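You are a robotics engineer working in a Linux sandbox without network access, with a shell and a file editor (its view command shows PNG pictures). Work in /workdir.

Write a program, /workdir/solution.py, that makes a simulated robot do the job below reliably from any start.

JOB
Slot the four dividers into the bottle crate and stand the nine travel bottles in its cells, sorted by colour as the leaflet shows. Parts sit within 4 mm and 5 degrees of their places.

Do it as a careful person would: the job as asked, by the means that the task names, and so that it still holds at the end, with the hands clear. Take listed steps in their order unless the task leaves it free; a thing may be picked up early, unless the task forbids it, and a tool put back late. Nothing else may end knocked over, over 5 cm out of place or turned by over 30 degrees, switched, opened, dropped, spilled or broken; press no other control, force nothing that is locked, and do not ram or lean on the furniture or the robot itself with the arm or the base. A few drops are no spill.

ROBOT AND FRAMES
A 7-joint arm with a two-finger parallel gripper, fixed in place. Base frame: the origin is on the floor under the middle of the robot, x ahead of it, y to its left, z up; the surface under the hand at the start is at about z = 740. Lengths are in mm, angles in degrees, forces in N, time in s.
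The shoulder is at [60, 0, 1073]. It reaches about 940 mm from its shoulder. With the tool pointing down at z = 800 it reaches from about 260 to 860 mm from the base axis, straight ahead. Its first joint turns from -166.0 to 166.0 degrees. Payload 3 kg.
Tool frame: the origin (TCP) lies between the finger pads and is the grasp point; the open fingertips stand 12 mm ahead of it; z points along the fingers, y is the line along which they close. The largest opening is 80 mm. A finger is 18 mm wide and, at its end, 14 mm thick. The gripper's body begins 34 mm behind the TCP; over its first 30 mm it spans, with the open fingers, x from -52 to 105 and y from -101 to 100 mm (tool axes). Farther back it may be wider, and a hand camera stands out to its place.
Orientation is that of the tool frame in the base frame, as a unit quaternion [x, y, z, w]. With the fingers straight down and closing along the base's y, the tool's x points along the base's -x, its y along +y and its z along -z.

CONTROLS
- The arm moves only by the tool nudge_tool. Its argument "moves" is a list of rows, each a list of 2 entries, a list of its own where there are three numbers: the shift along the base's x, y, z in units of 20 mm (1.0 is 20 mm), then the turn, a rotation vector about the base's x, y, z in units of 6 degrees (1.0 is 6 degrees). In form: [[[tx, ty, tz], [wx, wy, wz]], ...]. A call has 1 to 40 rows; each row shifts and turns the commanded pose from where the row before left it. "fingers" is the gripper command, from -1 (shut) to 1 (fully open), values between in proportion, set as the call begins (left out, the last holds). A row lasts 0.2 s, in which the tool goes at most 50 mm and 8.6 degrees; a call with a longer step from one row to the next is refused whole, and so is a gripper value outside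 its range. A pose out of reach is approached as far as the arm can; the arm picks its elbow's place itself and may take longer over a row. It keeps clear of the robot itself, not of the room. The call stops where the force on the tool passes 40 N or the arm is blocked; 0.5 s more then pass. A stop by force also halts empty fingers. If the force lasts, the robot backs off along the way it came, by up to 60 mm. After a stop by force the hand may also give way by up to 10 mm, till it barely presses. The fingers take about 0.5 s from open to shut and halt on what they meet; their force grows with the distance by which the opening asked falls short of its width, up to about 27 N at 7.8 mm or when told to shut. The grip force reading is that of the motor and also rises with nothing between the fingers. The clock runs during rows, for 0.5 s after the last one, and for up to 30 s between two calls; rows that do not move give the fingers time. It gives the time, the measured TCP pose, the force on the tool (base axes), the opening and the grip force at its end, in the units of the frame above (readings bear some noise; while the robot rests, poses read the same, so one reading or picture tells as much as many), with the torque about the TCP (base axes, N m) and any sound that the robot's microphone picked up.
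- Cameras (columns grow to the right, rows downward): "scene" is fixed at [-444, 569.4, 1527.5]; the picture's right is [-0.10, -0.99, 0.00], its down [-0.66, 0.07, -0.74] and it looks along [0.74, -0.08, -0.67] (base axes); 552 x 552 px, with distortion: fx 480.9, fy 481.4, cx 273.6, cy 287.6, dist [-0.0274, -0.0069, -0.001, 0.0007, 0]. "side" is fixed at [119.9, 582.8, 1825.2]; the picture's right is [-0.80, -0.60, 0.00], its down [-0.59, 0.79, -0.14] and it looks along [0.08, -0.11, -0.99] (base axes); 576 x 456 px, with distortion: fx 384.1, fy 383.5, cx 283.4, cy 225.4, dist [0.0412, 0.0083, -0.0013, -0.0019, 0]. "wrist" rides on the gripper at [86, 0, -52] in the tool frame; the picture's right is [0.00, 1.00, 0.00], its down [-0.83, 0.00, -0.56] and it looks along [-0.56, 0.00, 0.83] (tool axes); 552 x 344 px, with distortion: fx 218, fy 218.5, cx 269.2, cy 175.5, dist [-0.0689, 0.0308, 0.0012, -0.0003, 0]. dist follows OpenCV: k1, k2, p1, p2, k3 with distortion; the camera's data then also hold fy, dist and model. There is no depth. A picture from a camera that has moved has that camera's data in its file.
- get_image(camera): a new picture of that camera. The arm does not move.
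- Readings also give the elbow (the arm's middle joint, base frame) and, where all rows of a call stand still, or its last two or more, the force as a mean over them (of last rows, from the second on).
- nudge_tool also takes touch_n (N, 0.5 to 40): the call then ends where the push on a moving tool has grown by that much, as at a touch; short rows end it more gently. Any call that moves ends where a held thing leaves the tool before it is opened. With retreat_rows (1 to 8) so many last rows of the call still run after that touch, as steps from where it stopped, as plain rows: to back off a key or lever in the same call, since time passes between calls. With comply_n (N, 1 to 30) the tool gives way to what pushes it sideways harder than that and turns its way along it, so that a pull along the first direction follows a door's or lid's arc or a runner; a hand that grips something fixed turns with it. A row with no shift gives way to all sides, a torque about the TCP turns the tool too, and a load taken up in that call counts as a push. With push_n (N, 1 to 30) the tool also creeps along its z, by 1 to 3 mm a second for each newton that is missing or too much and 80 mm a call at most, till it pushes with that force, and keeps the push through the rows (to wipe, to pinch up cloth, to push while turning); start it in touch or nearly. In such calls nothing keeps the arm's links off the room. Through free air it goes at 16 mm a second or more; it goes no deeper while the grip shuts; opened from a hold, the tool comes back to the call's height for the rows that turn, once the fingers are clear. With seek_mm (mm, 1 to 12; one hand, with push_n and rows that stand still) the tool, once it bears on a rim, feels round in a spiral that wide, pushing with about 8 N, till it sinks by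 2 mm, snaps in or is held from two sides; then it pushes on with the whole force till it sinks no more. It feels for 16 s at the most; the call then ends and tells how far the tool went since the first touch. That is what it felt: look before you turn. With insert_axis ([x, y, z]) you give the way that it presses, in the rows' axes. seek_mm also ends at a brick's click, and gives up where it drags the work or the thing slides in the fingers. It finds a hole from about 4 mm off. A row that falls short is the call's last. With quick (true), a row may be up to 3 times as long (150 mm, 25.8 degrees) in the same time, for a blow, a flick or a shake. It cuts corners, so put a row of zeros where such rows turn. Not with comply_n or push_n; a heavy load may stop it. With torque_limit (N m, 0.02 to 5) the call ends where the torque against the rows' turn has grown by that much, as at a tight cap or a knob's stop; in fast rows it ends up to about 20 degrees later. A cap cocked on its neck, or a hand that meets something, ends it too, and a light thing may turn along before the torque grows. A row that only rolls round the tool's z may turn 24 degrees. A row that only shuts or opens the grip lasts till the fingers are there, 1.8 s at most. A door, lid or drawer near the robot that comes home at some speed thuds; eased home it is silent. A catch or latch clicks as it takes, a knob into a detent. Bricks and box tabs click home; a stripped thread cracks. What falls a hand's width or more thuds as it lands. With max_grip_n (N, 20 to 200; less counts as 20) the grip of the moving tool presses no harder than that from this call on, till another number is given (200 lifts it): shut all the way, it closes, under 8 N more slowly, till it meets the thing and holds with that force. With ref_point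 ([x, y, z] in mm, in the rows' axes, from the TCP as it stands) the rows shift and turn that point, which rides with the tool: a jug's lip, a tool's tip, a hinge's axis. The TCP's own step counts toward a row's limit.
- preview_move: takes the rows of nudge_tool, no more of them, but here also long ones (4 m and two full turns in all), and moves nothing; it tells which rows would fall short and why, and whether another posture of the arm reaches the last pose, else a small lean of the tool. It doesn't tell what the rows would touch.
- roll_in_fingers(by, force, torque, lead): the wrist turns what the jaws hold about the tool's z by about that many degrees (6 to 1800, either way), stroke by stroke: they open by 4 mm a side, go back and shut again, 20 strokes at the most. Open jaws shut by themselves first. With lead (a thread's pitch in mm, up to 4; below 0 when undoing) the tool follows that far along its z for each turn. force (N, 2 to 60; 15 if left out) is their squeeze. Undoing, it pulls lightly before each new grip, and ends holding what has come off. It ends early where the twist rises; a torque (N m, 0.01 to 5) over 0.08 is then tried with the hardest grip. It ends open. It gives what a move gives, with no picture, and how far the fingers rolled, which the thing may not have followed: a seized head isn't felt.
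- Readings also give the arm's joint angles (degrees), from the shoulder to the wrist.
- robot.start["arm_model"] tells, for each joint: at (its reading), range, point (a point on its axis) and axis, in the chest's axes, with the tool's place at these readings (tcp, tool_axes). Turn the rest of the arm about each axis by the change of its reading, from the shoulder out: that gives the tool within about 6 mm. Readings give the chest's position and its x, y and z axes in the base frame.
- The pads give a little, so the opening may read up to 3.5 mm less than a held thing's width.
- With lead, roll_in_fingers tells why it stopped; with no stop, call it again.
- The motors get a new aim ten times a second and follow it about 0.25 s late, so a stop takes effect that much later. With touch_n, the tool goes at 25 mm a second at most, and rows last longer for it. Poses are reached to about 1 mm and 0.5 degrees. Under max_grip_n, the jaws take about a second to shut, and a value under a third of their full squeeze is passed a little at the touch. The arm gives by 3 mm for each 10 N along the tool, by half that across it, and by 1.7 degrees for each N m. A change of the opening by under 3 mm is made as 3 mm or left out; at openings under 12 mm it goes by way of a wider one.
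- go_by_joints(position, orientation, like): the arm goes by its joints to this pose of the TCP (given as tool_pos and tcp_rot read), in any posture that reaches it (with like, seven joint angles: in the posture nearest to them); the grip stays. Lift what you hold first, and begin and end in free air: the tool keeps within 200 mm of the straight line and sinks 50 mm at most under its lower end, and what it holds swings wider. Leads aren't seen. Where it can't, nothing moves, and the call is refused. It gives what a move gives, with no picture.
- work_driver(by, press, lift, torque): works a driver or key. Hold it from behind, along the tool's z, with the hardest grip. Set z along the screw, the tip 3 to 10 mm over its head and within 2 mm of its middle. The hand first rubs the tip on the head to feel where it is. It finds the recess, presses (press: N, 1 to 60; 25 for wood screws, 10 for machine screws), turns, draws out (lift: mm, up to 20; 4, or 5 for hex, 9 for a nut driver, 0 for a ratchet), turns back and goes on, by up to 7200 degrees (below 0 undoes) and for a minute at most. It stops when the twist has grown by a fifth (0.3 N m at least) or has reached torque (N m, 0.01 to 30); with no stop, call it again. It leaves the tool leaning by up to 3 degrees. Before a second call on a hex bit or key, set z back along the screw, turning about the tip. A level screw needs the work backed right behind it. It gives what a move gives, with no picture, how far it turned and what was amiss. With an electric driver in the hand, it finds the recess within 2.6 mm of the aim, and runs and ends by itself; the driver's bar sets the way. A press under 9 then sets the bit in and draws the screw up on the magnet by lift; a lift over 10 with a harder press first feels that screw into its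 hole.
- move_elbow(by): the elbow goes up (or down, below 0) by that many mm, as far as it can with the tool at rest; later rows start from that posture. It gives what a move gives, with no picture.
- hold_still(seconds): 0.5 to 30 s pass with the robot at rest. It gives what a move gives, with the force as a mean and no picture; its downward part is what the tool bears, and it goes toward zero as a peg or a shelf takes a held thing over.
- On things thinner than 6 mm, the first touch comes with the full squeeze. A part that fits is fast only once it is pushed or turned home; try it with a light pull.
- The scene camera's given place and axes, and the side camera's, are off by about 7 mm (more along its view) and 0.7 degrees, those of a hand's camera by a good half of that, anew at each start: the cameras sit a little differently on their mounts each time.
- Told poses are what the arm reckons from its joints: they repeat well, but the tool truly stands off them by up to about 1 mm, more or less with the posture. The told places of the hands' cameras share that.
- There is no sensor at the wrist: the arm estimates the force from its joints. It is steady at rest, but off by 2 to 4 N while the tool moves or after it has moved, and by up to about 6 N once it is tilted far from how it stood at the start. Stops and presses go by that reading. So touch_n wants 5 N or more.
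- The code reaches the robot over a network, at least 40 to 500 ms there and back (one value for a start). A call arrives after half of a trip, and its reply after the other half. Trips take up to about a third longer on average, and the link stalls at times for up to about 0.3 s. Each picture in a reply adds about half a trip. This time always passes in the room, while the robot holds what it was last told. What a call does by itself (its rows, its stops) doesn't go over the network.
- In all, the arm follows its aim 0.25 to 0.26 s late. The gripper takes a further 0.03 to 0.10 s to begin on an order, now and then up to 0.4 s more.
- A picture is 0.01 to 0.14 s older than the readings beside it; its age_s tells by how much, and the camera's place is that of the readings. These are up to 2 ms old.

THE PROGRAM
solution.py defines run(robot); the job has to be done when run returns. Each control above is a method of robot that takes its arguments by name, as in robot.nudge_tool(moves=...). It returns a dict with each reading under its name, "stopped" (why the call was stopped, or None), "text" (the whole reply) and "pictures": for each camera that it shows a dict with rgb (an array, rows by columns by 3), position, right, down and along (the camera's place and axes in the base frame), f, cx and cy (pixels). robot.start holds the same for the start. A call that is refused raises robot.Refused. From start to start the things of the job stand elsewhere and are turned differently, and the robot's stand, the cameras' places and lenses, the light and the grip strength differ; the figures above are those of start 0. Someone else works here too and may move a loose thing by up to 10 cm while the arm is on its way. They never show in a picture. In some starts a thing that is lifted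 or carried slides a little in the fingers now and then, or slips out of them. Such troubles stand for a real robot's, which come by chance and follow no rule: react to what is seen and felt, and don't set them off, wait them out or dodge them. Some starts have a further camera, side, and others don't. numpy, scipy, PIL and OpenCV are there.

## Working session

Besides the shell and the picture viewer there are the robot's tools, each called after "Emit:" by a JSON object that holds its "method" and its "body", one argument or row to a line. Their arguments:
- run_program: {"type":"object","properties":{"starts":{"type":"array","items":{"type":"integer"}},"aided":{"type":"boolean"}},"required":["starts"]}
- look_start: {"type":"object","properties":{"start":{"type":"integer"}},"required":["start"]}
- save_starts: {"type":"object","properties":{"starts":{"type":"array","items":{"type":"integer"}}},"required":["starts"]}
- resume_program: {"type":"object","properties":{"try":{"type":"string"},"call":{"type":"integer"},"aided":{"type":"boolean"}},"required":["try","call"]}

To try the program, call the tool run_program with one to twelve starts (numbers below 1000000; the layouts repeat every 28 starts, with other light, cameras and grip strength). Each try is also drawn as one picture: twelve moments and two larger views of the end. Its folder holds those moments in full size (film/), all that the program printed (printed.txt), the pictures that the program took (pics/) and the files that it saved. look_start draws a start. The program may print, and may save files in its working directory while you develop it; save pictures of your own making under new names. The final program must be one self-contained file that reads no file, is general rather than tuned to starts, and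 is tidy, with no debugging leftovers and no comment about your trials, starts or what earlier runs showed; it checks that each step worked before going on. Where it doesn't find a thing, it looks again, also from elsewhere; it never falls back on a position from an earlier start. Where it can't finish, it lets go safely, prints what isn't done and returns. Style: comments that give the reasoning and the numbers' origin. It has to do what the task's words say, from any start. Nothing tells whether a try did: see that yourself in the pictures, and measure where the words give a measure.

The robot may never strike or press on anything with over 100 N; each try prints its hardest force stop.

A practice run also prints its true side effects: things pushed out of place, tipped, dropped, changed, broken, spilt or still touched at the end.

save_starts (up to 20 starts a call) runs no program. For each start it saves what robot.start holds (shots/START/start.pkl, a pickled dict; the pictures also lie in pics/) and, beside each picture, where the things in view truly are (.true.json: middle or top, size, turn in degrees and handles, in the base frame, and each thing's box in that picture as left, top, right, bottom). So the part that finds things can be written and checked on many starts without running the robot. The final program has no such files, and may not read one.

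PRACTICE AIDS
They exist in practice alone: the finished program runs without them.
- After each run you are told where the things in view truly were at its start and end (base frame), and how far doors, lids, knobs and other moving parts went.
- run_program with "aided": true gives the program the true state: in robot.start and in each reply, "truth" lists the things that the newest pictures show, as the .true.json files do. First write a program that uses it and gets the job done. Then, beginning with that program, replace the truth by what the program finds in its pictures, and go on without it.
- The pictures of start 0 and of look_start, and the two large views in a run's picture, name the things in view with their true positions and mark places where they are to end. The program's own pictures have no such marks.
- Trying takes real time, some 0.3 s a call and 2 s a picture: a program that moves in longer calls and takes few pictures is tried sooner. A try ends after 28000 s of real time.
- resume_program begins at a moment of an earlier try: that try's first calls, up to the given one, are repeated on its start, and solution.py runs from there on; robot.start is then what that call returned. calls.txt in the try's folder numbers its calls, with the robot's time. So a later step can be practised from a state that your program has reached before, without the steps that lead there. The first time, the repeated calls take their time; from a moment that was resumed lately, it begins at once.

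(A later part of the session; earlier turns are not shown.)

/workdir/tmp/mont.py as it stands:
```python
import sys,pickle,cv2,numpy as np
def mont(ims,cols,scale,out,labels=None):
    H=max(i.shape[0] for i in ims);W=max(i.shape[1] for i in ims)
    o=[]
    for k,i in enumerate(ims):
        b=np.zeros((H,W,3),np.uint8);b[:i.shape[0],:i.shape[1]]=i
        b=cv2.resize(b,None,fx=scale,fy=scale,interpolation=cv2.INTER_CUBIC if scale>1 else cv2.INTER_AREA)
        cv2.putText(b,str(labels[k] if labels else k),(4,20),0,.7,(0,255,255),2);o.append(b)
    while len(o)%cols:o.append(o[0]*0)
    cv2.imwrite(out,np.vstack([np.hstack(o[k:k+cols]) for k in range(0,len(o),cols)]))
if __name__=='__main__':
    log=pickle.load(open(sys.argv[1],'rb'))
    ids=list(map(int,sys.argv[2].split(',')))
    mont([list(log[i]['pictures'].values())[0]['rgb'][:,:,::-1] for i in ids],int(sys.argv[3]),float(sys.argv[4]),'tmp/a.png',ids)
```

View /workdir/tmp/a.png

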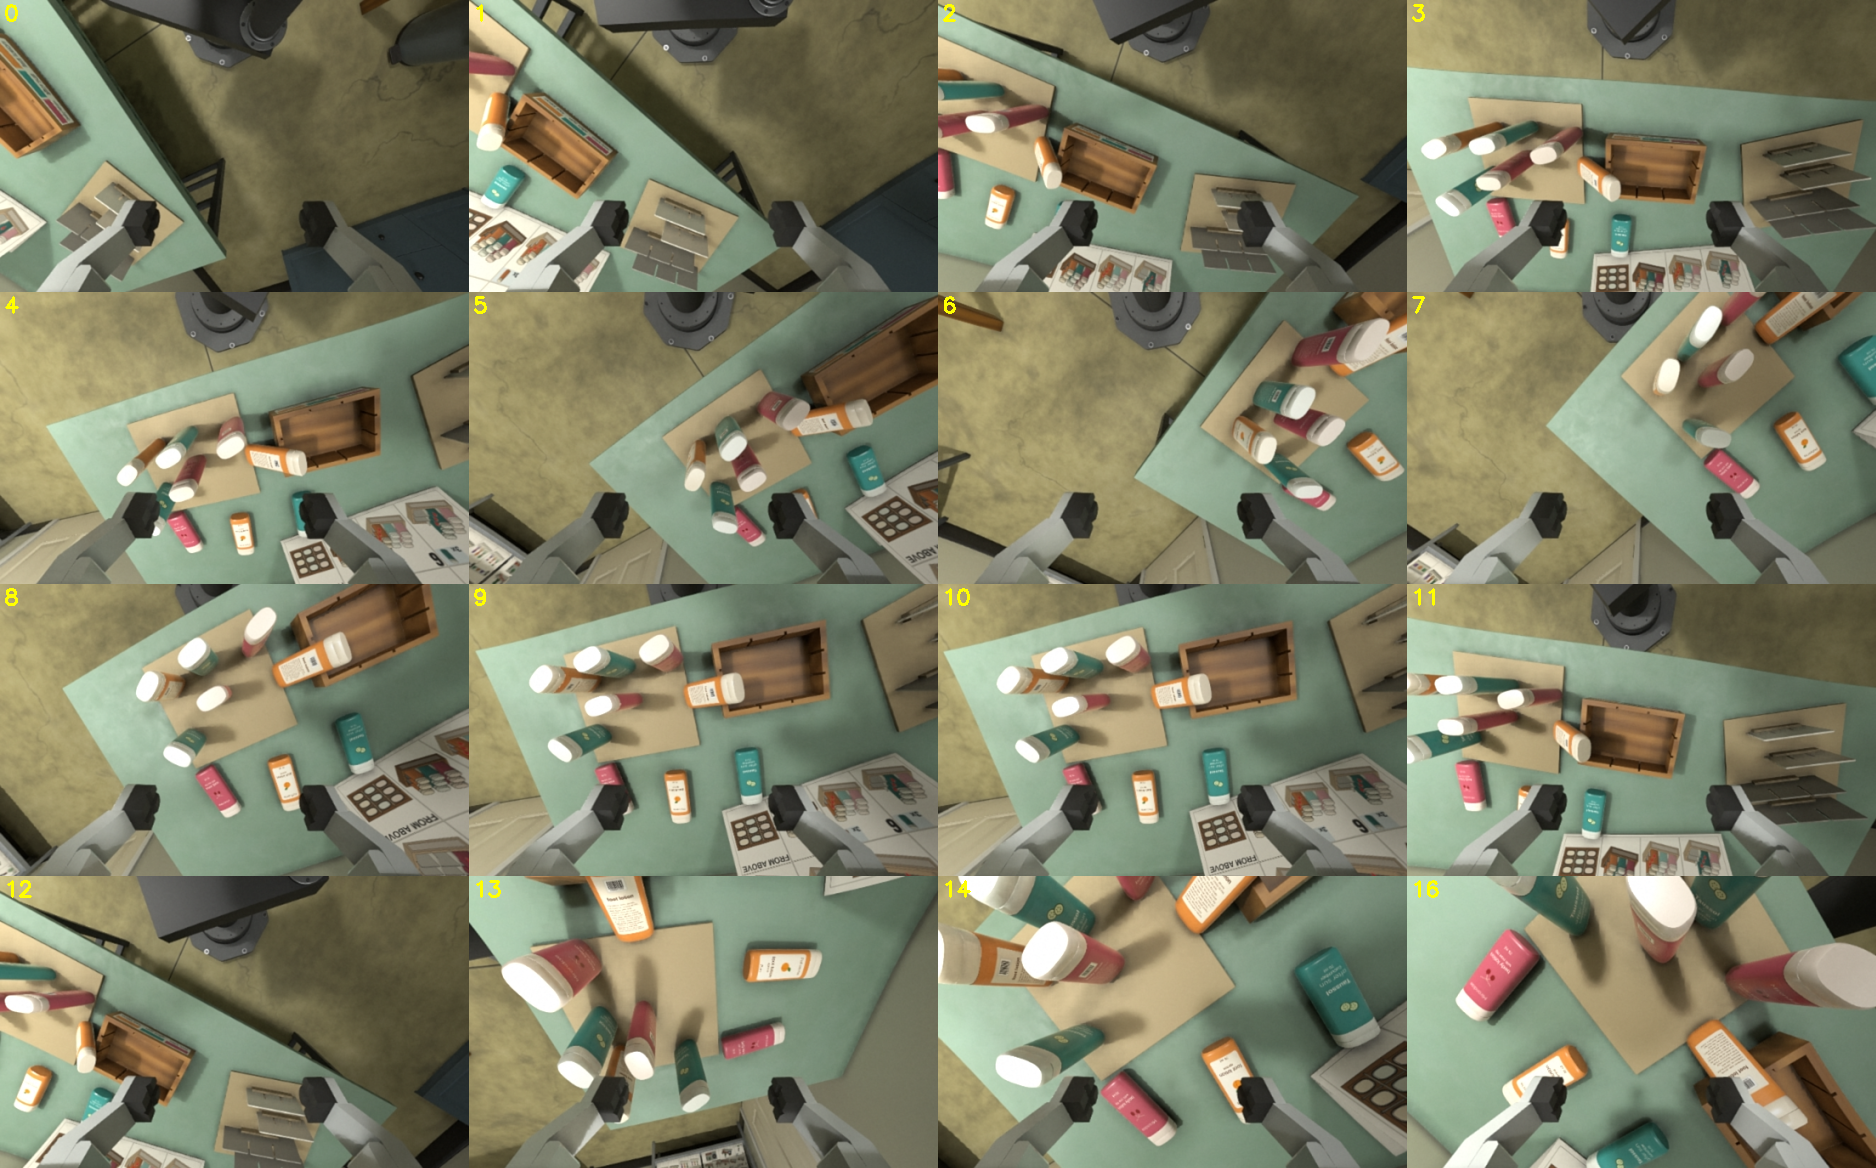

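```bash
cd /workdir; cat runs/007_start16/printed.txt | head; python3 - <<'E'
import pickle,numpy as np,glob
for r in pickle.load(open('data/s16.pkl','rb')):
    q=r['reading']; p=q['tool_pos']; print(p,round(np.hypot(*p[:2])),round(np.degrees(np.arctan2(p[1],p[0]))),q['joint angles'],q['t'],[k+':'+str(q[k]) for k in q if k not in('text','stopped','t','tool_pos','tcp_rot','wrist_force','ft_torque','finger_gap','grasp_force','joint angles','elbow','chest position','chest axes') and 'allow' not in k])
for f in glob.glob('data/s*.pkl'):
    for i,r in enumerate(pickle.load(open(f,'rb'))):
        t=r['reading']['text'].split('\n')
        t=[l for l in t if ':' not in l or l.split(':')[0] not in('t','tool_pos','tcp_rot','wrist_force','ft_torque','finger_gap','grasp_force','joint angles','elbow','chest position','chest axes',"joints allow a turn about the tool's z of")]
        if t: print(f,i,t)
E
```

```text
[-163.9, 348.6, 1071.7] 385 115 [164.9, -19.3, -39.9, 132.2, -8.9, 76.9, 23.5] 6.3 ["out of reach, approached as far as the arm can:row 15 (row 15: the arm would meet the robot's body; short by 14.0 mm and 5.0 degrees)"]
[-34.5, 395.7, 1071.4] 397 95 [136.7, -18.9, -31.9, 133.6, -6.4, 76.4, 21.6] 8.9 []
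[102.2, 396.8, 1071.2] 410 76 [126.7, -23.1, -40.1, 135.0, -10.9, 77.0, 26.1] 11.5 []
[230.8, 352.2, 1071.2] 421 57 [115.4, -28.0, -47.1, 135.7, -15.5, 78.7, 30.7] 14.0 []
[338.0, 266.5, 1070.7] 430 38 [101.9, -33.6, -52.3, 136.3, -20.6, 80.8, 35.1] 16.5 []
[408.5, 150.1, 1071.2] 435 20 [87.0, -39.7, -55.9, 136.8, -25.6, 83.4, 39.0] 19.1 []
[436.8, 16.4, 1070.9] 437 2 [71.2, -45.7, -58.7, 136.7, -30.5, 86.3, 43.2] 21.7 []
[594.3, 120.2, 1071.4] 606 11 [131.4, -34.9, -104.3, 97.2, -25.4, 95.0, 33.7] 24.5 []
[522.8, 300.2, 1071.3] 603 30 [151.8, -37.6, -102.7, 96.1, -27.8, 96.1, 35.9] 27.4 []
[429.1, 407.4, 1071.5] 592 44 [163.9, -53.6, -90.0, 95.1, -40.9, 103.7, 46.1] 30.5 ['out of reach, approached as far as the arm can:row 4 (row 4: joint 1 at its end (1 is at the shoulder); short by 15.0 mm and 2.0 degrees)']
[426.3, 408.9, 1072.0] 591 44 [164.0, -53.4, -89.9, 95.3, -40.7, 103.7, 46.4] 32.5 ['out of reach, approached as far as the arm can:row 1 (row 1: joint 1 at its end (1 is at the shoulder); short by 35.0 mm and 4.0 degrees)']
[235.2, 440.2, 1072.4] 499 62 [163.8, -33.8, -84.0, 114.4, -24.7, 90.9, 38.4] 36.1 []
[42.6, 405.2, 1072.3] 407 84 [140.4, -17.8, -46.0, 129.2, -6.8, 83.3, 27.3] 39.6 []
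[484.4, 336.1, 987.6] 590 35 [107.8, 2.7, -69.9, 133.8, 9.2, 35.3, 81.5] 44.9 []
[560.4, 361.6, 933.3] 667 33 [65.1, 41.6, -40.9, 86.3, 28.8, 86.5, 10.4] 48.5 []
[553.7, 295.2, 987.0] 627 28 [61.7, 18.4, -34.0, 108.6, 11.9, 67.4, -77.0] 52.6 []
[485.9, 363.6, 914.0] 607 37 [80.7, 23.9, -36.8, 116.6, -8.4, 54.8, -46.5] 55.5 []
[510.2, 309.5, 956.8] 597 31 [75.1, 10.9, -43.6, 126.6, 25.3, 46.9, 5.0] 59.7 []
data/s16.pkl 0 ["out of reach, approached as far as the arm can: row 15 (row 15: the arm would meet the robot's body; short by 14.0 mm and 5.0 degrees)"]
data/s16.pkl 9 ['out of reach, approached as far as the arm can: row 4 (row 4: joint 1 at its end (1 is at the shoulder); short by 15.0 mm and 2.0 degrees)']
data/s16.pkl 10 ['out of reach, approached as far as the arm can: row 1 (row 1: joint 1 at its end (1 is at the shoulder); short by 35.0 mm and 4.0 degrees)']
```

```bash
cd /workdir; cat > src/00_head.py <<'E'
"""Slot the four dividers into the bottle crate and stand the nine bottles in its cells.

The program keeps a 3-D model of everything on the table and fits it to pictures of the
wrist camera. It looks again before every grip and after every step, and takes its next
step from what it has seen, so that moved, slipped and fallen things are dealt with in the
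same way as those that lie about at the start.

Lengths are in mm, angles in degrees, forces in N. A pose is a 4 x 4 matrix in the base frame.
"""
import itertools

import cv2
import numpy as np
from scipy import ndimage
from scipy.spatial import ConvexHull
from scipy.spatial.transform import Rotation

# The leaflet: long dividers, short dividers, then one colour of bottle after the other,
# each in its column, from left to right as seen from the crate's labelled side.
DIVIDERS = ("long", "short")
COLOURS = ("pink", "teal", "orange")

NOMINAL_TABLE = 740.0   # from the robot's description; measured anew on the crate


class Trouble(Exception):
    """A step did not go as planned; the program looks again and plans anew."""


E
cat > src/10_geom.py <<'E'
# ---------------------------------------------------------------------------- poses

X, Y, Z = np.eye(3)


def pose(position=(0, 0, 0), rotation=None):
    result = np.eye(4)
    result[:3, 3] = position
    if rotation is not None:
        result[:3, :3] = rotation
    return result


def shift(x=0.0, y=0.0, z=0.0):
    return pose((x, y, z))


def turn(axis, angle):
    return pose(rotation=Rotation.from_rotvec(np.radians(angle) * np.asarray(axis, float)).as_matrix())


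def upright(x, y, z, yaw):
    return shift(x, y, z) @ turn(Z, yaw)


def inverse(frame):
    return pose(-frame[:3, 3] @ frame[:3, :3], frame[:3, :3].T)


def apply(frame, points):
    return np.asarray(points, float) @ frame[:3, :3].T + frame[:3, 3]


def rotation_vector(frame):
    return Rotation.from_matrix(frame[:3, :3]).as_rotvec(degrees=True)


def step_pose(step):
    """The pose for six numbers: a shift and a rotation vector."""
    return pose(step[:3], Rotation.from_rotvec(step[3:], degrees=True).as_matrix())


def step_between(start, end):
    """Shift and rotation vector from one pose to another, in the base's axes."""
    return np.r_[end[:3, 3] - start[:3, 3], rotation_vector(end @ inverse(start))]


def stepped(start, step):
    """The pose that is reached by such a step."""
    return shift(*(start[:3, 3] + step[:3])) @ step_pose(np.r_[0, 0, 0, step[3:]]) @ pose(rotation=start[:3, :3])


def gap_between(start, end):
    """Distance and angle between two poses."""
    step = step_between(start, end)
    return np.linalg.norm(step[:3]), np.linalg.norm(step[3:])


def heading(vector):
    return np.degrees(np.arctan2(vector[1], vector[0]))


def wrap(angle, period=360.0):
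    return (angle + period / 2) % period - period / 2


def tilt_of(frame):
    """Angle between a frame's z and the vertical."""
    return np.degrees(np.arccos(np.clip(frame[2, 2], -1, 1)))


def unit(vectors):
    return vectors / np.maximum(np.linalg.norm(vectors, axis=-1, keepdims=True), 1e-9)


def lattice(*axes):
    """All combinations of the given values, one in each row."""
    return np.stack(np.meshgrid(*axes, indexing="ij"), -1).reshape(-1, len(axes)).astype(float)


def pointing_down(position, yaw, lean=0.0):
    """A tool pose with the fingers down and the camera looking toward the heading `yaw`.

    At a lean of 34 the camera looks straight down; at 0 the fingers do.
    """
    return upright(*position, yaw) @ turn(Y, 180 + lean)


E
cat > src/20_shapes.py <<'E'
# ---------------------------------------------------------------------------- shapes

class Convex:
    """A convex solid, given by its corners."""

    def __init__(self, corners):
        self.corners = np.asarray(corners, float)
        planes = np.unique(ConvexHull(self.corners).equations.round(5), axis=0)
        self.normals, self.offsets = planes[:, :3], planes[:, 3]
        self.centre = self.corners.mean(0)
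        self.radius = np.linalg.norm(self.corners - self.centre, axis=1).max()

    def distance(self, points):
        """Below 0 inside; outside never more than the true distance."""
        return (points @ self.normals.T + self.offsets).max(-1)

    def hides(self, eye, points, margin):
        """Whether the solid, grown by `margin`, lies between the eye and each point."""
        start = self.normals @ eye + self.offsets - margin
        rate = (points - eye) @ self.normals.T
        crossing = -start / np.where(np.abs(rate) < 1e-9, 1e-9, rate)
        enter = np.where(rate < 0, crossing, 0).max(-1)
        leave = np.where(rate >= 0, crossing, 1).min(-1)
        return enter < leave

    def surface(self, spacing):
        """Points on all edges and faces, at most `spacing` apart."""
        points = []
        for a, b, c in self.corners[ConvexHull(self.corners).simplices]:
            n = int(max(np.linalg.norm(b - a), np.linalg.norm(c - a), np.linalg.norm(c - b)) / spacing) + 1
            weights = lattice(range(n + 1), range(n + 1)) / n
            points.append(a + weights[weights.sum(1) < 1.001] @ np.array([b - a, c - a]))
        points = np.vstack([self.corners] + points)
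        return points[np.unique((points / (0.7 * spacing)).round(), axis=0, return_index=True)[1]]


def box(xs, ys, zs):
    return Convex(lattice(xs, ys, zs))


def both(half):
    return (-half, half)


def outline_of(corners, eye, spacing):
    """Points along a convex solid's outline as seen from the eye, and their directions.

    The directions run so that the solid lies on their right in a picture.
    """
    along = unit(corners.mean(0) - eye)
    right = unit(np.cross(along, [0.31, 0.57, 0.76]))
    seen = (corners - eye) @ np.c_[right, np.cross(along, right), along]
    flat = (seen[:, :2] / np.maximum(seen[:, 2:], 1.0)).astype(np.float32)
    ring = corners[cv2.convexHull(1000 * flat, returnPoints=False).ravel()]
    return along_line(np.vstack([ring, ring[:1]]), spacing)


def along_line(line, spacing):
    """Evenly spaced points on a polyline, and its direction at each."""
    line = np.asarray(line, float)
    pieces = np.diff(line, axis=0)
    ends = np.r_[0, np.cumsum(np.linalg.norm(pieces, axis=1))]
    count = max(1, round(ends[-1] / spacing))
    at = (np.arange(count) + 0.5) * ends[-1] / count
    piece = np.clip(np.searchsorted(ends, at) - 1, 0, len(pieces) - 1)
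    directions = unit(pieces[piece])
    return line[piece] + (at - ends[piece])[:, None] * directions, directions


class Thing:
    """Something in the room: convex parts in a frame of its own, and that frame's pose.

    `edges` gives what a camera at `eye` (in the thing's frame) should see of it, as a list of
    (points, directions, colour class on the right of the direction or None).
    """

    parts = ()
    colour = None

    def __init__(self, frame):
        self.frame = frame

    @property
    def position(self):
        return self.frame[:3, 3]

    def distance(self, points):
        local = apply(inverse(self.frame), points)
        return np.min([part.distance(local) for part in self.parts], axis=0)

    def hides(self, eye, points, margin=0.0):
        back = inverse(self.frame)
        eye, points = apply(back, eye), apply(back, points)
        hidden = np.zeros(len(points), bool)
        rays = unit(points - eye)
        for part in self.parts:
            near = np.linalg.norm(np.cross(rays, part.centre - eye), axis=1) < part.radius + 2 * abs(margin)
            if near.any():
                hidden[near] |= part.hides(eye, points[near], margin)
        return hidden

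    def edges(self, eye, spacing):
        return [(*outline_of(self.parts[0].corners, eye, spacing), self.colour)]


class Board(Thing):
    """A parts board; its frame lies in the middle of its underside."""

    HALF, HEIGHT = 128.0, 8.0
    parts = (box(both(HALF), both(HALF), (0, HEIGHT)),)
    colour = "board"


class Leaflet(Thing):
    """The leaflet's stand; its frame lies in the middle of the sheet's foot, y to the back."""

    HALF, RUN, HEIGHT, DEPTH = 210.0, 150.0, 265.0, 193.0
    SHEET = np.array([(-HALF, 0, 0), (HALF, 0, 0), (HALF, RUN, HEIGHT), (-HALF, RUN, HEIGHT)])
    parts = (Convex(np.vstack([SHEET, [(-HALF, DEPTH, 0), (HALF, DEPTH, 0)]])),)
    colour = "neutral"

    def edges(self, eye, spacing):
        return [(*outline_of(self.SHEET, eye, 2 * spacing), self.colour)]


class Crate(Thing):
    """The crate; its frame lies in the middle of its underside, with the label toward -y.

    All sizes were measured in pictures. The grooves lie half a pitch to either side of the
    middle, and the cells a whole pitch apart.
    """

    HALF_X, HALF_Y, HEIGHT, WALL, FLOOR = 101.0, 69.5, 54.0, 11.5, 9.0
    PITCH_X, PITCH_Y, GROOVE_WIDTH, GROOVE_DEPTH = 61.0, 40.0, 4.6, 5.5
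    OUTSIDE = box(both(HALF_X), both(HALF_Y), (0, HEIGHT))
    parts = (box((HALF_X - WALL, HALF_X), both(HALF_Y), (0, HEIGHT)),
             box((-HALF_X, WALL - HALF_X), both(HALF_Y), (0, HEIGHT)),
             box(both(HALF_X), (HALF_Y - WALL, HALF_Y), (0, HEIGHT)),
             box(both(HALF_X), (-HALF_Y, WALL - HALF_Y), (0, HEIGHT)),
             box(both(HALF_X), both(HALF_Y), (0, FLOOR)))
    colour = "wood"

    def edges(self, eye, spacing):
        points, directions = outline_of(self.OUTSIDE.corners, eye, spacing)
        # Contact shadows blur the foot, so only the rim and the upright corners count.
        result = [(points[points[:, 2] > 8], directions[points[:, 2] > 8], self.colour)]
        walls = ((0, self.HALF_X, self.HALF_Y, self.PITCH_Y), (90, self.HALF_Y, self.HALF_X, self.PITCH_X))
        for (angle, out, side, pitch), back in itertools.product(walls, (0, 180)):
            wall = shift(z=self.HEIGHT) @ turn(Z, angle + back)
            face, end = out - self.WALL, side - self.WALL - 2
            near, far = (pitch - self.GROOVE_WIDTH) / 2, (pitch + self.GROOVE_WIDTH) / 2
            lines = [[(face, a, 0), (face, b, 0)] for a, b in ((-end, -far - 2), (2 - near, near - 2), (far + 2, end))]
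            if apply(inverse(wall), eye)[0] > out + 15:
                lines.append([(out, 2 - side, 0), (out, side - 2, 0)])
            result += [(*along_line(apply(wall, line), spacing), None) for line in lines]
        return result

    def slot(self, kind, side):
        """Where a divider belongs; side is -1 or 1."""
        if kind == "long":
            return self.frame @ shift(0, side * self.PITCH_Y / 2, self.FLOOR + Divider.HEIGHT)
        return self.frame @ upright(side * self.PITCH_X / 2, 0, self.FLOOR + Divider.HEIGHT, 90)

    def cell(self, colour, row):
        """Where a bottle belongs; row is -1, 0 or 1."""
        column = COLOURS.index(colour) - 1
        return self.frame @ shift(column * self.PITCH_X, row * self.PITCH_Y, self.FLOOR + Bottle.HALF)


class Divider(Thing):
    """A divider; its frame lies in the middle of its upper edge, x along it and z up."""

    HEIGHT, THICKNESS, CHAMFER = 70.0, 3.0, 2.0
    LENGTHS = {"long": 188.0, "short": 125.0}
    colour = "neutral"

    def __init__(self, frame, kind):
        super().__init__(frame)
        self.kind, self.half = kind, self.LENGTHS[kind] / 2
        ends = lattice(both(self.half), both(self.THICKNESS / 2), (self.CHAMFER - self.HEIGHT, -self.CHAMFER))
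        rims = lattice(both(self.half - self.CHAMFER), both(self.THICKNESS / 2), (-self.HEIGHT, 0))
        self.parts = (Convex(np.vstack([ends, rims])),)


def oblong(scale, z, count=32):
    """A ring round a bottle: a superellipse of 52 x 30 mm, shrunk by `scale`."""
    angle = np.arange(count) * 2 * np.pi / count
    x, y = np.cos(angle), np.sin(angle)
    size = scale / (np.abs(x) ** 2.8 + np.abs(y) ** 2.8) ** (1 / 2.8)
    return np.c_[26 * x * size, 15 * y * size, np.full(count, z)]


class Bottle(Thing):
    """A bottle; its frame lies in its middle, x along its width and z toward the cap."""

    HALF, WIDTH, THICKNESS, SHOULDER = 66.5, 52.0, 30.0, 44.5
    PROFILE = ((0.92, -HALF), (1.0, 4 - HALF), (1.0, SHOULDER), (0.98, HALF - 10), (0.88, HALF))
    SKIN = np.vstack([oblong(*ring) for ring in PROFILE])
    parts = (Convex(np.vstack([oblong(*ring, 16) for ring in ((1, -HALF), (1, HALF - 10), (0.88, HALF))])),)

    def __init__(self, frame, colour):
        super().__init__(frame)
        self.colour = colour

    def edges(self, eye, spacing):
        points, directions = outline_of(self.SKIN, eye, spacing)
        body, cap = points[:, 2] < self.SHOULDER - 2, points[:, 2] > self.SHOULDER + 2
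        result = [(points[body], directions[body], self.colour), (points[cap], directions[cap], "neutral")]
        for ring, colour in ((self.PROFILE[2], self.colour), (self.PROFILE[-1], None)):
            ring = oblong(*ring)
            points, directions = along_line(np.vstack([ring, ring[:1]]), 0.7 * spacing)
            facing = np.sum(np.cross(directions, Z) * unit(eye - points), axis=1) > 0.2
            if colour or eye[2] > self.HALF + 15:
                result.append((points[facing], directions[facing], colour))
        return result


class Hand(Thing):
    """The gripper in the tool frame, as described and as measured in side views."""

    BODY = (box(both(21), both(101), (-112, -34)),       # housing
            box((-53, -21), both(22), (-84, -44)),       # the box on its back
            box((74, 108), both(16), (-82, -42)),        # camera
            Convex(lattice(both(6), both(6), both(6)).tolist() + np.array([[30, 0, -92]] * 4 + [[80, 0, -70]] * 4)),
            box(both(45), both(45), (-260, -100)),       # wrist
            box(both(45), (-90, -45), (-152, -108)))     # its handle

    def __init__(self, frame, opening):
        super().__init__(frame)
        self.opening = opening
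        self.fingers = ()
        for side in (-1, 1):
            mirror = np.array([1, side, 1])
            inner = opening / 2
            tip = lattice(both(9), (inner, inner + 14), (-7, 12))
            root = np.vstack([lattice(both(9), (inner + 7, inner + 15), [-7]),
                              lattice(both(10.5), (inner + 12, inner + 27), (-34, -22))])
            self.fingers += (Convex(tip * mirror), Convex(root * mirror))
        self.parts = self.fingers + self.BODY


E
cat > src/30_view.py <<'E'
# ---------------------------------------------------------------------------- pictures

def ramp(values, zero, one):
    return np.clip((values - zero) / (one - zero), 0, 1)


class View:
    """One picture: its camera, its colour classes and, for the wrist camera, the hand in it."""

    def __init__(self, picture, lens=None, hand=None):
        self.told = pose(picture["position"], np.c_[picture["right"], picture["down"], picture["along"]])
        self.lens, self.hand = lens, hand
        self.focal = np.array([picture["f"], picture.get("fy", picture["f"])])
        self.middle = np.array([picture["cx"], picture["cy"]])
        self.distortion = np.asarray(picture.get("dist", np.zeros(5)), float)
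        rgb = picture["rgb"].astype(np.float32)
        self.size = np.array(rgb.shape[1::-1])
        self.rgb = cv2.GaussianBlur(rgb, (0, 0), 0.7)
        self.classes = self.classify(np.log(cv2.GaussianBlur(rgb, (0, 0), 1.0) + 4))

    def classify(self, logs):
        """For each colour class a map from 0 to 1.

        Ratios of red and blue to green hardly change in a shadow. They are taken relative to
        the green table top, which cancels the colour cast. The bounds lie midway between
        the clusters that the things form in that plane.
        """
        red, blue = logs[..., 0] - logs[..., 1], logs[..., 2] - logs[..., 1]
        greenish = (red < -0.04) & (red > -0.3) & (blue < 0) & (blue > -0.33) & (logs[..., 1] > 4.3)
        if self.lens and self.lens.table_colour:
            reference = self.lens.table_colour
        elif greenish.any():
            reference = tuple(np.median(plane[greenish]) for plane in (red, blue))
        else:
            reference = (-0.15, -0.15)
        if self.lens and greenish.mean() > 0.1:
            self.lens.table_colour = reference
        red, blue = red - reference[0], blue - reference[1]
        lit = ramp(logs.max(-1), 3.0, 3.5)
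        warm = ramp(red, 0.33, 0.41) * ramp(blue + 0.25 * red, 0.08, -0.02)
        pale = ramp(red, 0.06, 0.12) * ramp(red, 0.41, 0.33)
        tint = red - blue
        return {"table": ramp(red, -0.14, -0.08) * ramp(red, 0.12, 0.06) * ramp(blue, 0.14, 0.08) * lit,
                "teal": ramp(red, -0.10, -0.20) * lit,
                "pink": ramp(red, 0.36, 0.48) * ramp(blue + 0.25 * red, 0.02, 0.12) * lit,
                "orange": warm * ramp(tint, 0.75, 0.95) * lit,
                "wood": warm,
                "board": pale * ramp(tint, 0.27, 0.35) * lit,
                "neutral": pale * ramp(tint, 0.35, 0.27) * lit}

    @property
    def frame(self):
        return self.told @ self.lens.correction if self.lens else self.told

    @property
    def eye(self):
        return self.frame[:3, 3]

    def project(self, points):
        """Pixels for points of the base frame, and whether each lies in the picture."""
        seen = apply(inverse(self.frame), points)
        flat = seen[..., :2] / np.maximum(seen[..., 2:], 1e-3)
        limit = 1.3 * np.linalg.norm(self.size / 2 / self.focal)
        ahead = np.linalg.norm(flat, axis=-1) < limit
        x, y = np.moveaxis(np.clip(flat, -limit, limit), -1, 0)
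        k1, k2, p1, p2, k3 = self.distortion
        r2 = x * x + y * y
        radial = 1 + r2 * (k1 + r2 * (k2 + r2 * k3))
        bent = np.stack([x * radial + 2 * p1 * x * y + p2 * (r2 + 2 * x * x),
                         y * radial + p1 * (r2 + 2 * y * y) + 2 * p2 * x * y], -1)
        pixels = bent * self.focal + self.middle
        return pixels, ahead & np.all((pixels > 2) & (pixels < self.size - 3), axis=-1)

    def sees(self, points, things=(), margin=1.5):
        """Pixels for the points, and whether each is in the picture with nothing before it."""
        pixels, visible = self.project(points)
        eye = self.eye
        for thing in things:
            visible[visible] = ~thing.hides(eye, points[visible], margin)
        if self.hand:
            visible[visible] = ~self.hand.hides(eye, points[visible], 2.0)
        return pixels, visible

    def read(self, name, pixels):
        """A colour class at the nearest pixels."""
        column, row = np.moveaxis(np.clip(pixels + 0.5, 0, self.size - 1).astype(int), -1, 0)
        return self.classes[name][row, column]

    def find_edges(self, pixels, normals, reach, colour):
        """How far along its normal each edge lies from its pixel, and how clear it is (0 to 1).

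        `colour`, if given, is the class expected behind the edge and not in front of it.
        """
        offsets = np.arange(-reach - 2, reach + 2.1, 0.5)
        line = (pixels[:, None] + offsets[:, None] * normals[:, None]).astype(np.float32)
        sideways = (normals[:, None, ::-1] * [1.2, -1.2]).astype(np.float32)
        profile = sum(cv2.remap(self.rgb, line + k * sideways, None, cv2.INTER_CUBIC, borderMode=cv2.BORDER_REPLICATE)
                      for k in (-1, 0, 1)) / 3
        slope = np.linalg.norm(np.gradient(profile, 0.5, axis=1), axis=-1)
        clarity = slope / (profile.mean(-1) + 30)
        clarity = (clarity / (clarity + 0.06))[:, 4:-4]
        if colour:
            share = cv2.remap(self.classes[colour], line, None, cv2.INTER_LINEAR)
            clarity *= 0.35 + 0.65 * share[:, :-8] * (1 - share[:, 8:])
        before, here, after = slope[:, 3:-5], slope[:, 4:-4], slope[:, 5:-3]
        clarity *= (here >= before) & (here > after) & (here > 2.5)
        best = np.argmax(clarity * np.exp(-0.5 * (offsets[4:-4] / reach) ** 2), axis=1)
        pick = np.arange(len(best)), best
        vertex = 0.25 * (before - after)[pick] / np.minimum((before - 2 * here + after)[pick], -1e-6)
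        return offsets[4:-4][best] + np.clip(vertex, -0.25, 0.25), clarity[pick]


class Lens:
    """What is learnt about the wrist camera: its true place on its mount, and its colour cast."""

    def __init__(self):
        self.correction = np.eye(4)
        self.table_colour = None


E
cat > src/35_fit.py <<'E'
# ---------------------------------------------------------------------------- fitting shapes to edges

# How far a fit may move a thing, as standard deviations along and about the thing's own axes.
FREE = (30, 30, 30, 20, 20, 20)
SLIDING = (30, 30, 0.01, 0.001, 0.001, 20)


def match_edges(thing, view, others, reach):
    """Pair the thing's visible edges with those in the picture, up to `reach` pixels away.

    Gives the points (base frame), how many pixels each moves across its edge for a mm along
    the base's axes, the pixels it is off, and the edges' clarity.
    """
    eye = view.eye
    spacing = np.clip(np.linalg.norm(thing.position - eye) / 50, 2.5, 8)
    groups = thing.edges(apply(inverse(thing.frame), eye), spacing)
    points = apply(thing.frame, np.vstack([group[0] for group in groups]))
    directions = np.vstack([group[1] for group in groups]) @ thing.frame[:3, :3].T
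    colours = np.concatenate([np.full(len(group[0]), group[2] or "") for group in groups])
    # Points are drawn toward the eye a little, so that what touches the thing does not hide it.
    lifted = points + 3 * unit(eye - points)
    pixels, visible = view.sees(lifted, [other for other in others if other is not thing], 1.0)
    visible[visible] = ~thing.hides(eye, lifted[visible], -0.7)
    points, directions, pixels, colours = points[visible], directions[visible], pixels[visible], colours[visible]
    rates = (view.project(points[:, None] + 0.1 * np.eye(3))[0] - pixels[:, None]) / 0.1
    normals = unit(np.einsum("ni,nij->nj", directions, rates))[:, ::-1] * [1, -1]
    off, clarity = np.zeros(len(points)), np.zeros(len(points))
    for colour in set(colours):
        same = colours == colour
        off[same], clarity[same] = view.find_edges(pixels[same], normals[same], reach, colour)
    return points, np.einsum("nij,nj->ni", rates, normals), off, clarity


def influence(frame, points, rates):
    """How the pixels follow a small shift and turn along a frame's own axes."""
    lever = np.radians(np.cross(points - frame[:3, 3], rates))
    return np.c_[rates @ frame[:3, :3], lever @ frame[:3, :3]]


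def edge_weights(off, clarity, reach):
    """Wrong pairings are many, so their pull falls off fast beyond a third of the reach."""
    return clarity / (1 + (off / max(0.5, reach / 3)) ** 2) ** 2


def fit(thing, views, others=(), freedom=FREE, reaches=(8, 5, 3, 2, 2), expected=None):
    """Move the thing till its edges lie on those in the views; gives the share that then do.

    It is held to the pose `expected` (else the one it has) as loosely as `freedom` says.
    """
    expected = thing.frame if expected is None else expected
    stiffness = np.diag(1 / np.square(freedom))
    share = 0.0
    for reach in reaches:
        matches = [match_edges(thing, view, others, reach) for view in views]
        points, rates, off, clarity = (np.concatenate(column) for column in zip(*matches))
        if len(points) < 8:
            return 0.0
        rows = influence(thing.frame, points, rates)
        strayed = inverse(expected) @ thing.frame
        strayed = np.r_[strayed[:3, 3], rotation_vector(strayed)]
        step = np.zeros(6)
        for _ in range(4):
            weighted = rows.T * edge_weights(off - rows @ step, clarity, reach)
            step = np.linalg.solve(weighted @ rows + stiffness, weighted @ off - stiffness @ strayed)
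        thing.frame = thing.frame @ step_pose(step)
        share = np.mean((np.abs(off - rows @ step) < 1.0) & (clarity > 0.1))
    return share


def calibrate(lens, crate, views, others):
    """Find the wrist camera's true place from views of the crate with the tool turned about.

    The unknowns are the camera's place on its mount (told to about 4 mm and 0.4 degrees), the
    crate's place on the level table, and a small error of the arm for each view.
    """
    spread = np.r_[[4] * 3, [0.5] * 3, 30, 30, 10, 0.001, 0.001, 20, ([0.3] * 3 + [0.03] * 3) * len(views)]
    for reach in (8, 5, 3, 2, 2):
        blocks, offs, clarities = [], [], []
        for index, view in enumerate(views):
            points, rates, off, clarity = match_edges(crate, view, others, reach)
            block = np.zeros((len(points), len(spread)))
            block[:, :6] = block[:, 12 + 6 * index:18 + 6 * index] = -influence(view.frame, points, rates)
            block[:, 6:12] = influence(crate.frame, points, rates)
            blocks.append(block), offs.append(off), clarities.append(clarity)
        rows, off, clarity = np.vstack(blocks), np.concatenate(offs), np.concatenate(clarities)
        strayed = np.r_[lens.correction[:3, 3], rotation_vector(lens.correction), np.zeros(len(spread) - 6)]
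        step = np.zeros(len(spread))
        for _ in range(4):
            weighted = rows.T * 4 * edge_weights(off - rows @ step, clarity, reach)
            step = np.linalg.solve(weighted @ rows + np.diag(spread ** -2), weighted @ off - strayed / spread ** 2)
        lens.correction = lens.correction @ step_pose(step[:6])
        crate.frame = crate.frame @ step_pose(step[6:12])
    return np.mean((np.abs(off - rows @ step) < 1.0) & (clarity > 0.1))


E
cat > build.py <<'E'
import glob,sys
s=''.join(open(f).read() for f in sorted(glob.glob('/workdir/src/*.py')))
s=s.rstrip()+'\n'
open('/workdir/tmp/sol.py','w').write(s)
if len(sys.argv)>1:
    if sys.argv[1]=='dev': s+=open('/workdir/tmp/devtail.py').read()
    open('/workdir/solution.py','w').write(s)
print(s.count('\n'),'lines')
E
cat > tmp/dev.py <<'E'
import sys,pickle,glob,time,json
sys.path.insert(0,'/workdir/tmp')
from sol import *
np.set_printoptions(precision=2,suppress=True,linewidth=170)
from mont import mont
def load(f):
    log=pickle.load(open(f,'rb')); lens=Lens(); views=[]; T={}
    for r in log:
        if 'wrist' not in r['pictures']: continue
        q=r['reading']; tool=pose(q['tool_pos'],Rotation.from_quat(q['tcp_rot']).as_matrix())
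        h=Hand(tool,q['finger_gap']); h.parts=h.fingers+h.BODY[:1]
        v=View(r['pictures']['wrist'],lens,h); v.raw=r['pictures']['wrist']['rgb']; views.append(v)
        for t in r.get('truth',[]): T[(t['name'],tuple(t['centre']))]=t
    return lens,views,list(T.values())
def draw(v,things,scale=2,reach=None):
    im=cv2.resize(v.raw[:,:,::-1],None,fx=scale,fy=scale,interpolation=cv2.INTER_CUBIC)
    for t in things:
        pts,rates,off,cl=match_edges(t,v,things,reach or 2)
        for p,o,c in zip(v.project(pts)[0],off,cl):
            cv2.circle(im,tuple(int(round(x*8)) for x in (p+.5)*scale-.5),8,(0,255,0) if abs(o)<1 and c>.1 else (0,0,255),-1,cv2.LINE_AA,3)
    return im
PAL={'table':(0,120,0),'teal':(255,255,0),'pink':(255,0,255),'orange':(0,140,255),'wood':(0,40,100),'board':(100,160,160),'neutral':(255,255,255)}
def classim(v):
    return np.clip(sum(v.classes[k][...,None]*np.array(c) for k,c in PAL.items()),0,255).astype(np.uint8)
E
python3 build.py; cat > tmp/t1.py <<'E'
from dev import *
ims=[];lab=[]
for s,i in((0,8),(1,8),(6,8),(8,9),(9,8),(11,8),(15,7),(25,9)):
    lens,V,T=load(f'data/s{s}.pkl'); ims+=[V[i].raw[:,:,::-1],classim(V[i])]; lab+=[s,s]
mont(ims,4,.85,'tmp/a.png',lab)
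E
python3 tmp/t1.py
```

```text
571 lines
```

View /workdir/tmp/a.png

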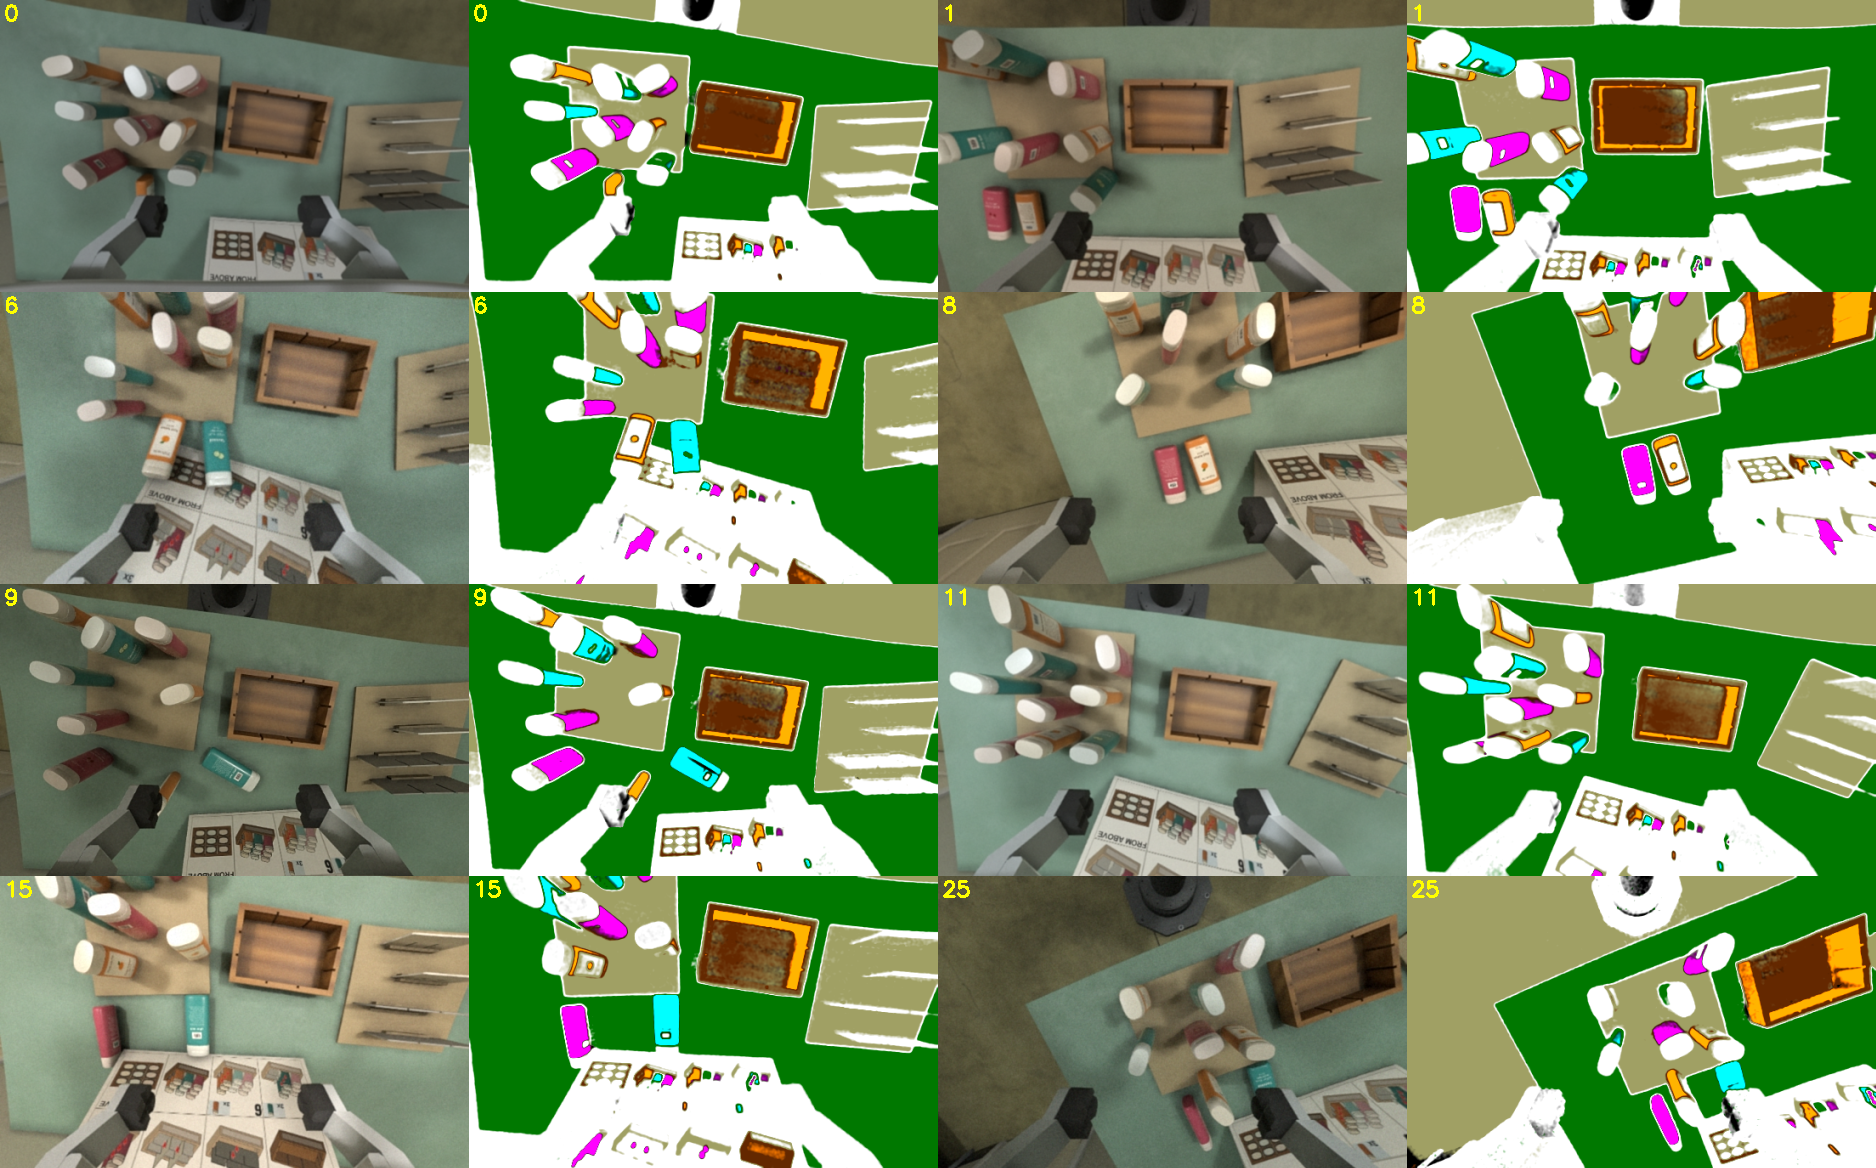

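```bash
cd /workdir; python3 - <<'E'
import re
s=open('src/30_view.py').read()
s=s.replace("warm = ramp(red, 0.33, 0.41)","warm = ramp(red, 0.31, 0.38)").replace("ramp(red, 0.41, 0.33)","ramp(red, 0.38, 0.31)")
s=s.replace('"board": pale * ramp(tint, 0.27, 0.35) * lit','"board": pale * ramp(tint, 0.27, 0.35) * ramp(blue + 1.5 * red, 0.03, 0.13) * lit')
open('src/30_view.py','w').write(s)
E
python3 build.py; cat > tmp/t2.py <<'E'
from dev import *
def things_of(T):
    out=[]
    for t in T:
        c=np.array(t['centre'])
        if 'bottle' in t['name'] and 'travel' in t['name'] and t['tilt']<3: out.append(Bottle(upright(*c[:2],c[2]+.5,t['yaw']),t['name'].split()[0]))
        if 'divider' in t['name']: out.append(Divider(upright(*c[:2],818,t['yaw']),t['name'].split()[0]))
    return out
if __name__=='__main__':
  for s in (0,1,2,3,6,7,8,9,11,15,19,25):
    lens,V,T=load(f'data/s{s}.pkl'); c=[t for t in T if 'crate' in t['name']][0]
    crate=Crate(upright(*c['centre'][:2],740,c['yaw'])); O=things_of(T)
    t=time.time(); q=calibrate(lens,crate,V[-5:],O); t=time.time()-t
    a=np.r_[lens.correction[:3,3],rotation_vector(lens.correction)]
    e=np.r_[crate.position-[*c['centre'][:2],740],wrap(heading(crate.frame[:3,0])-c['yaw'])]
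    offs=np.concatenate([match_edges(crate,v,O,2)[2] for v in V[-5:]])
    mount=inverse(V[-1].hand.frame)@V[-1].frame
    print(s,round(q,2),a,e,'mad',np.median(abs(offs)).round(2),mount[:3,3],round(t,1))
    if s==7: mont([draw(v,[crate]+O,2) for v in V[-4:]],2,.85,'tmp/a.png')
E
python3 tmp/t2.py
```

```text
571 lines
0 0.97 [-2.07  2.61 -8.54 -0.54  0.06  0.05] [-0.65  0.5   0.28 -0.18] mad 0.26 [ 89.94  -1.12 -60.26] 0.1
1 0.97 [ 1.31 -2.54  4.5  -0.55 -0.38  0.07] [-0.37  0.46  0.28 -0.59] mad 0.29 [ 86.39   1.85 -46.86] 0.1
2 0.95 [ 1.66 -1.94  5.25  0.06 -0.25  0.13] [ 1.35 -1.23 -0.38 -0.17] mad 0.33 [ 84.7    2.05 -46.62] 0.1
3 0.86 [-3.89 -0.96  5.09 -0.04  0.06  0.29] [0.07 1.39 0.46 0.03] mad 0.35 [ 83.42  -4.16 -47.3 ] 0.1
6 0.97 [-1.29 -1.31  3.15  0.11  0.04  0.4 ] [-0.07  0.2   0.34 -0.26] mad 0.32 [ 85.18  -2.35 -48.82] 0.1
7 0.96 [-3.15 -1.79 -1.26  0.38 -0.39  0.11] [-0.93  1.82 -0.08  0.02] mad 0.32 [ 88.99  -2.7  -51.65] 0.1
8 0.97 [-0.28  0.96  1.85 -0.24  0.38  0.4 ] [ 0.23  1.25  0.25 -0.43] mad 0.3 [ 84.78   0.68 -50.79] 0.1
9 0.96 [ 0.15  1.67 -5.09 -0.01 -0.02  0.63] [ 0.06  0.81  0.07 -0.56] mad 0.32 [ 88.66  -0.93 -56.97] 0.1
11 0.98 [ 1.92  0.11 -0.15 -0.33  0.19  0.28] [ 1.43 -0.39  0.58 -0.06] mad 0.31 [ 86.07   2.53 -52.23] 0.1
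15 0.97 [1.73 0.18 1.08 0.24 0.05 0.39] [-0.52 -0.12  0.3  -0.46] mad 0.33 [ 86.05   0.84 -50.92] 0.1
19 0.97 [-1.12  2.38 -0.14 -0.37  0.23  0.14] [ 0.85  0.26 -0.69 -0.36] mad 0.33 [ 83.92  -0.56 -52.94] 0.1
25 0.69 [-0.27  0.88 12.67  0.51 -0.55 -0.41] [ 0.42  1.48 -6.41  0.27] mad 0.62 [ 78.03   0.09 -41.98] 0.1
```

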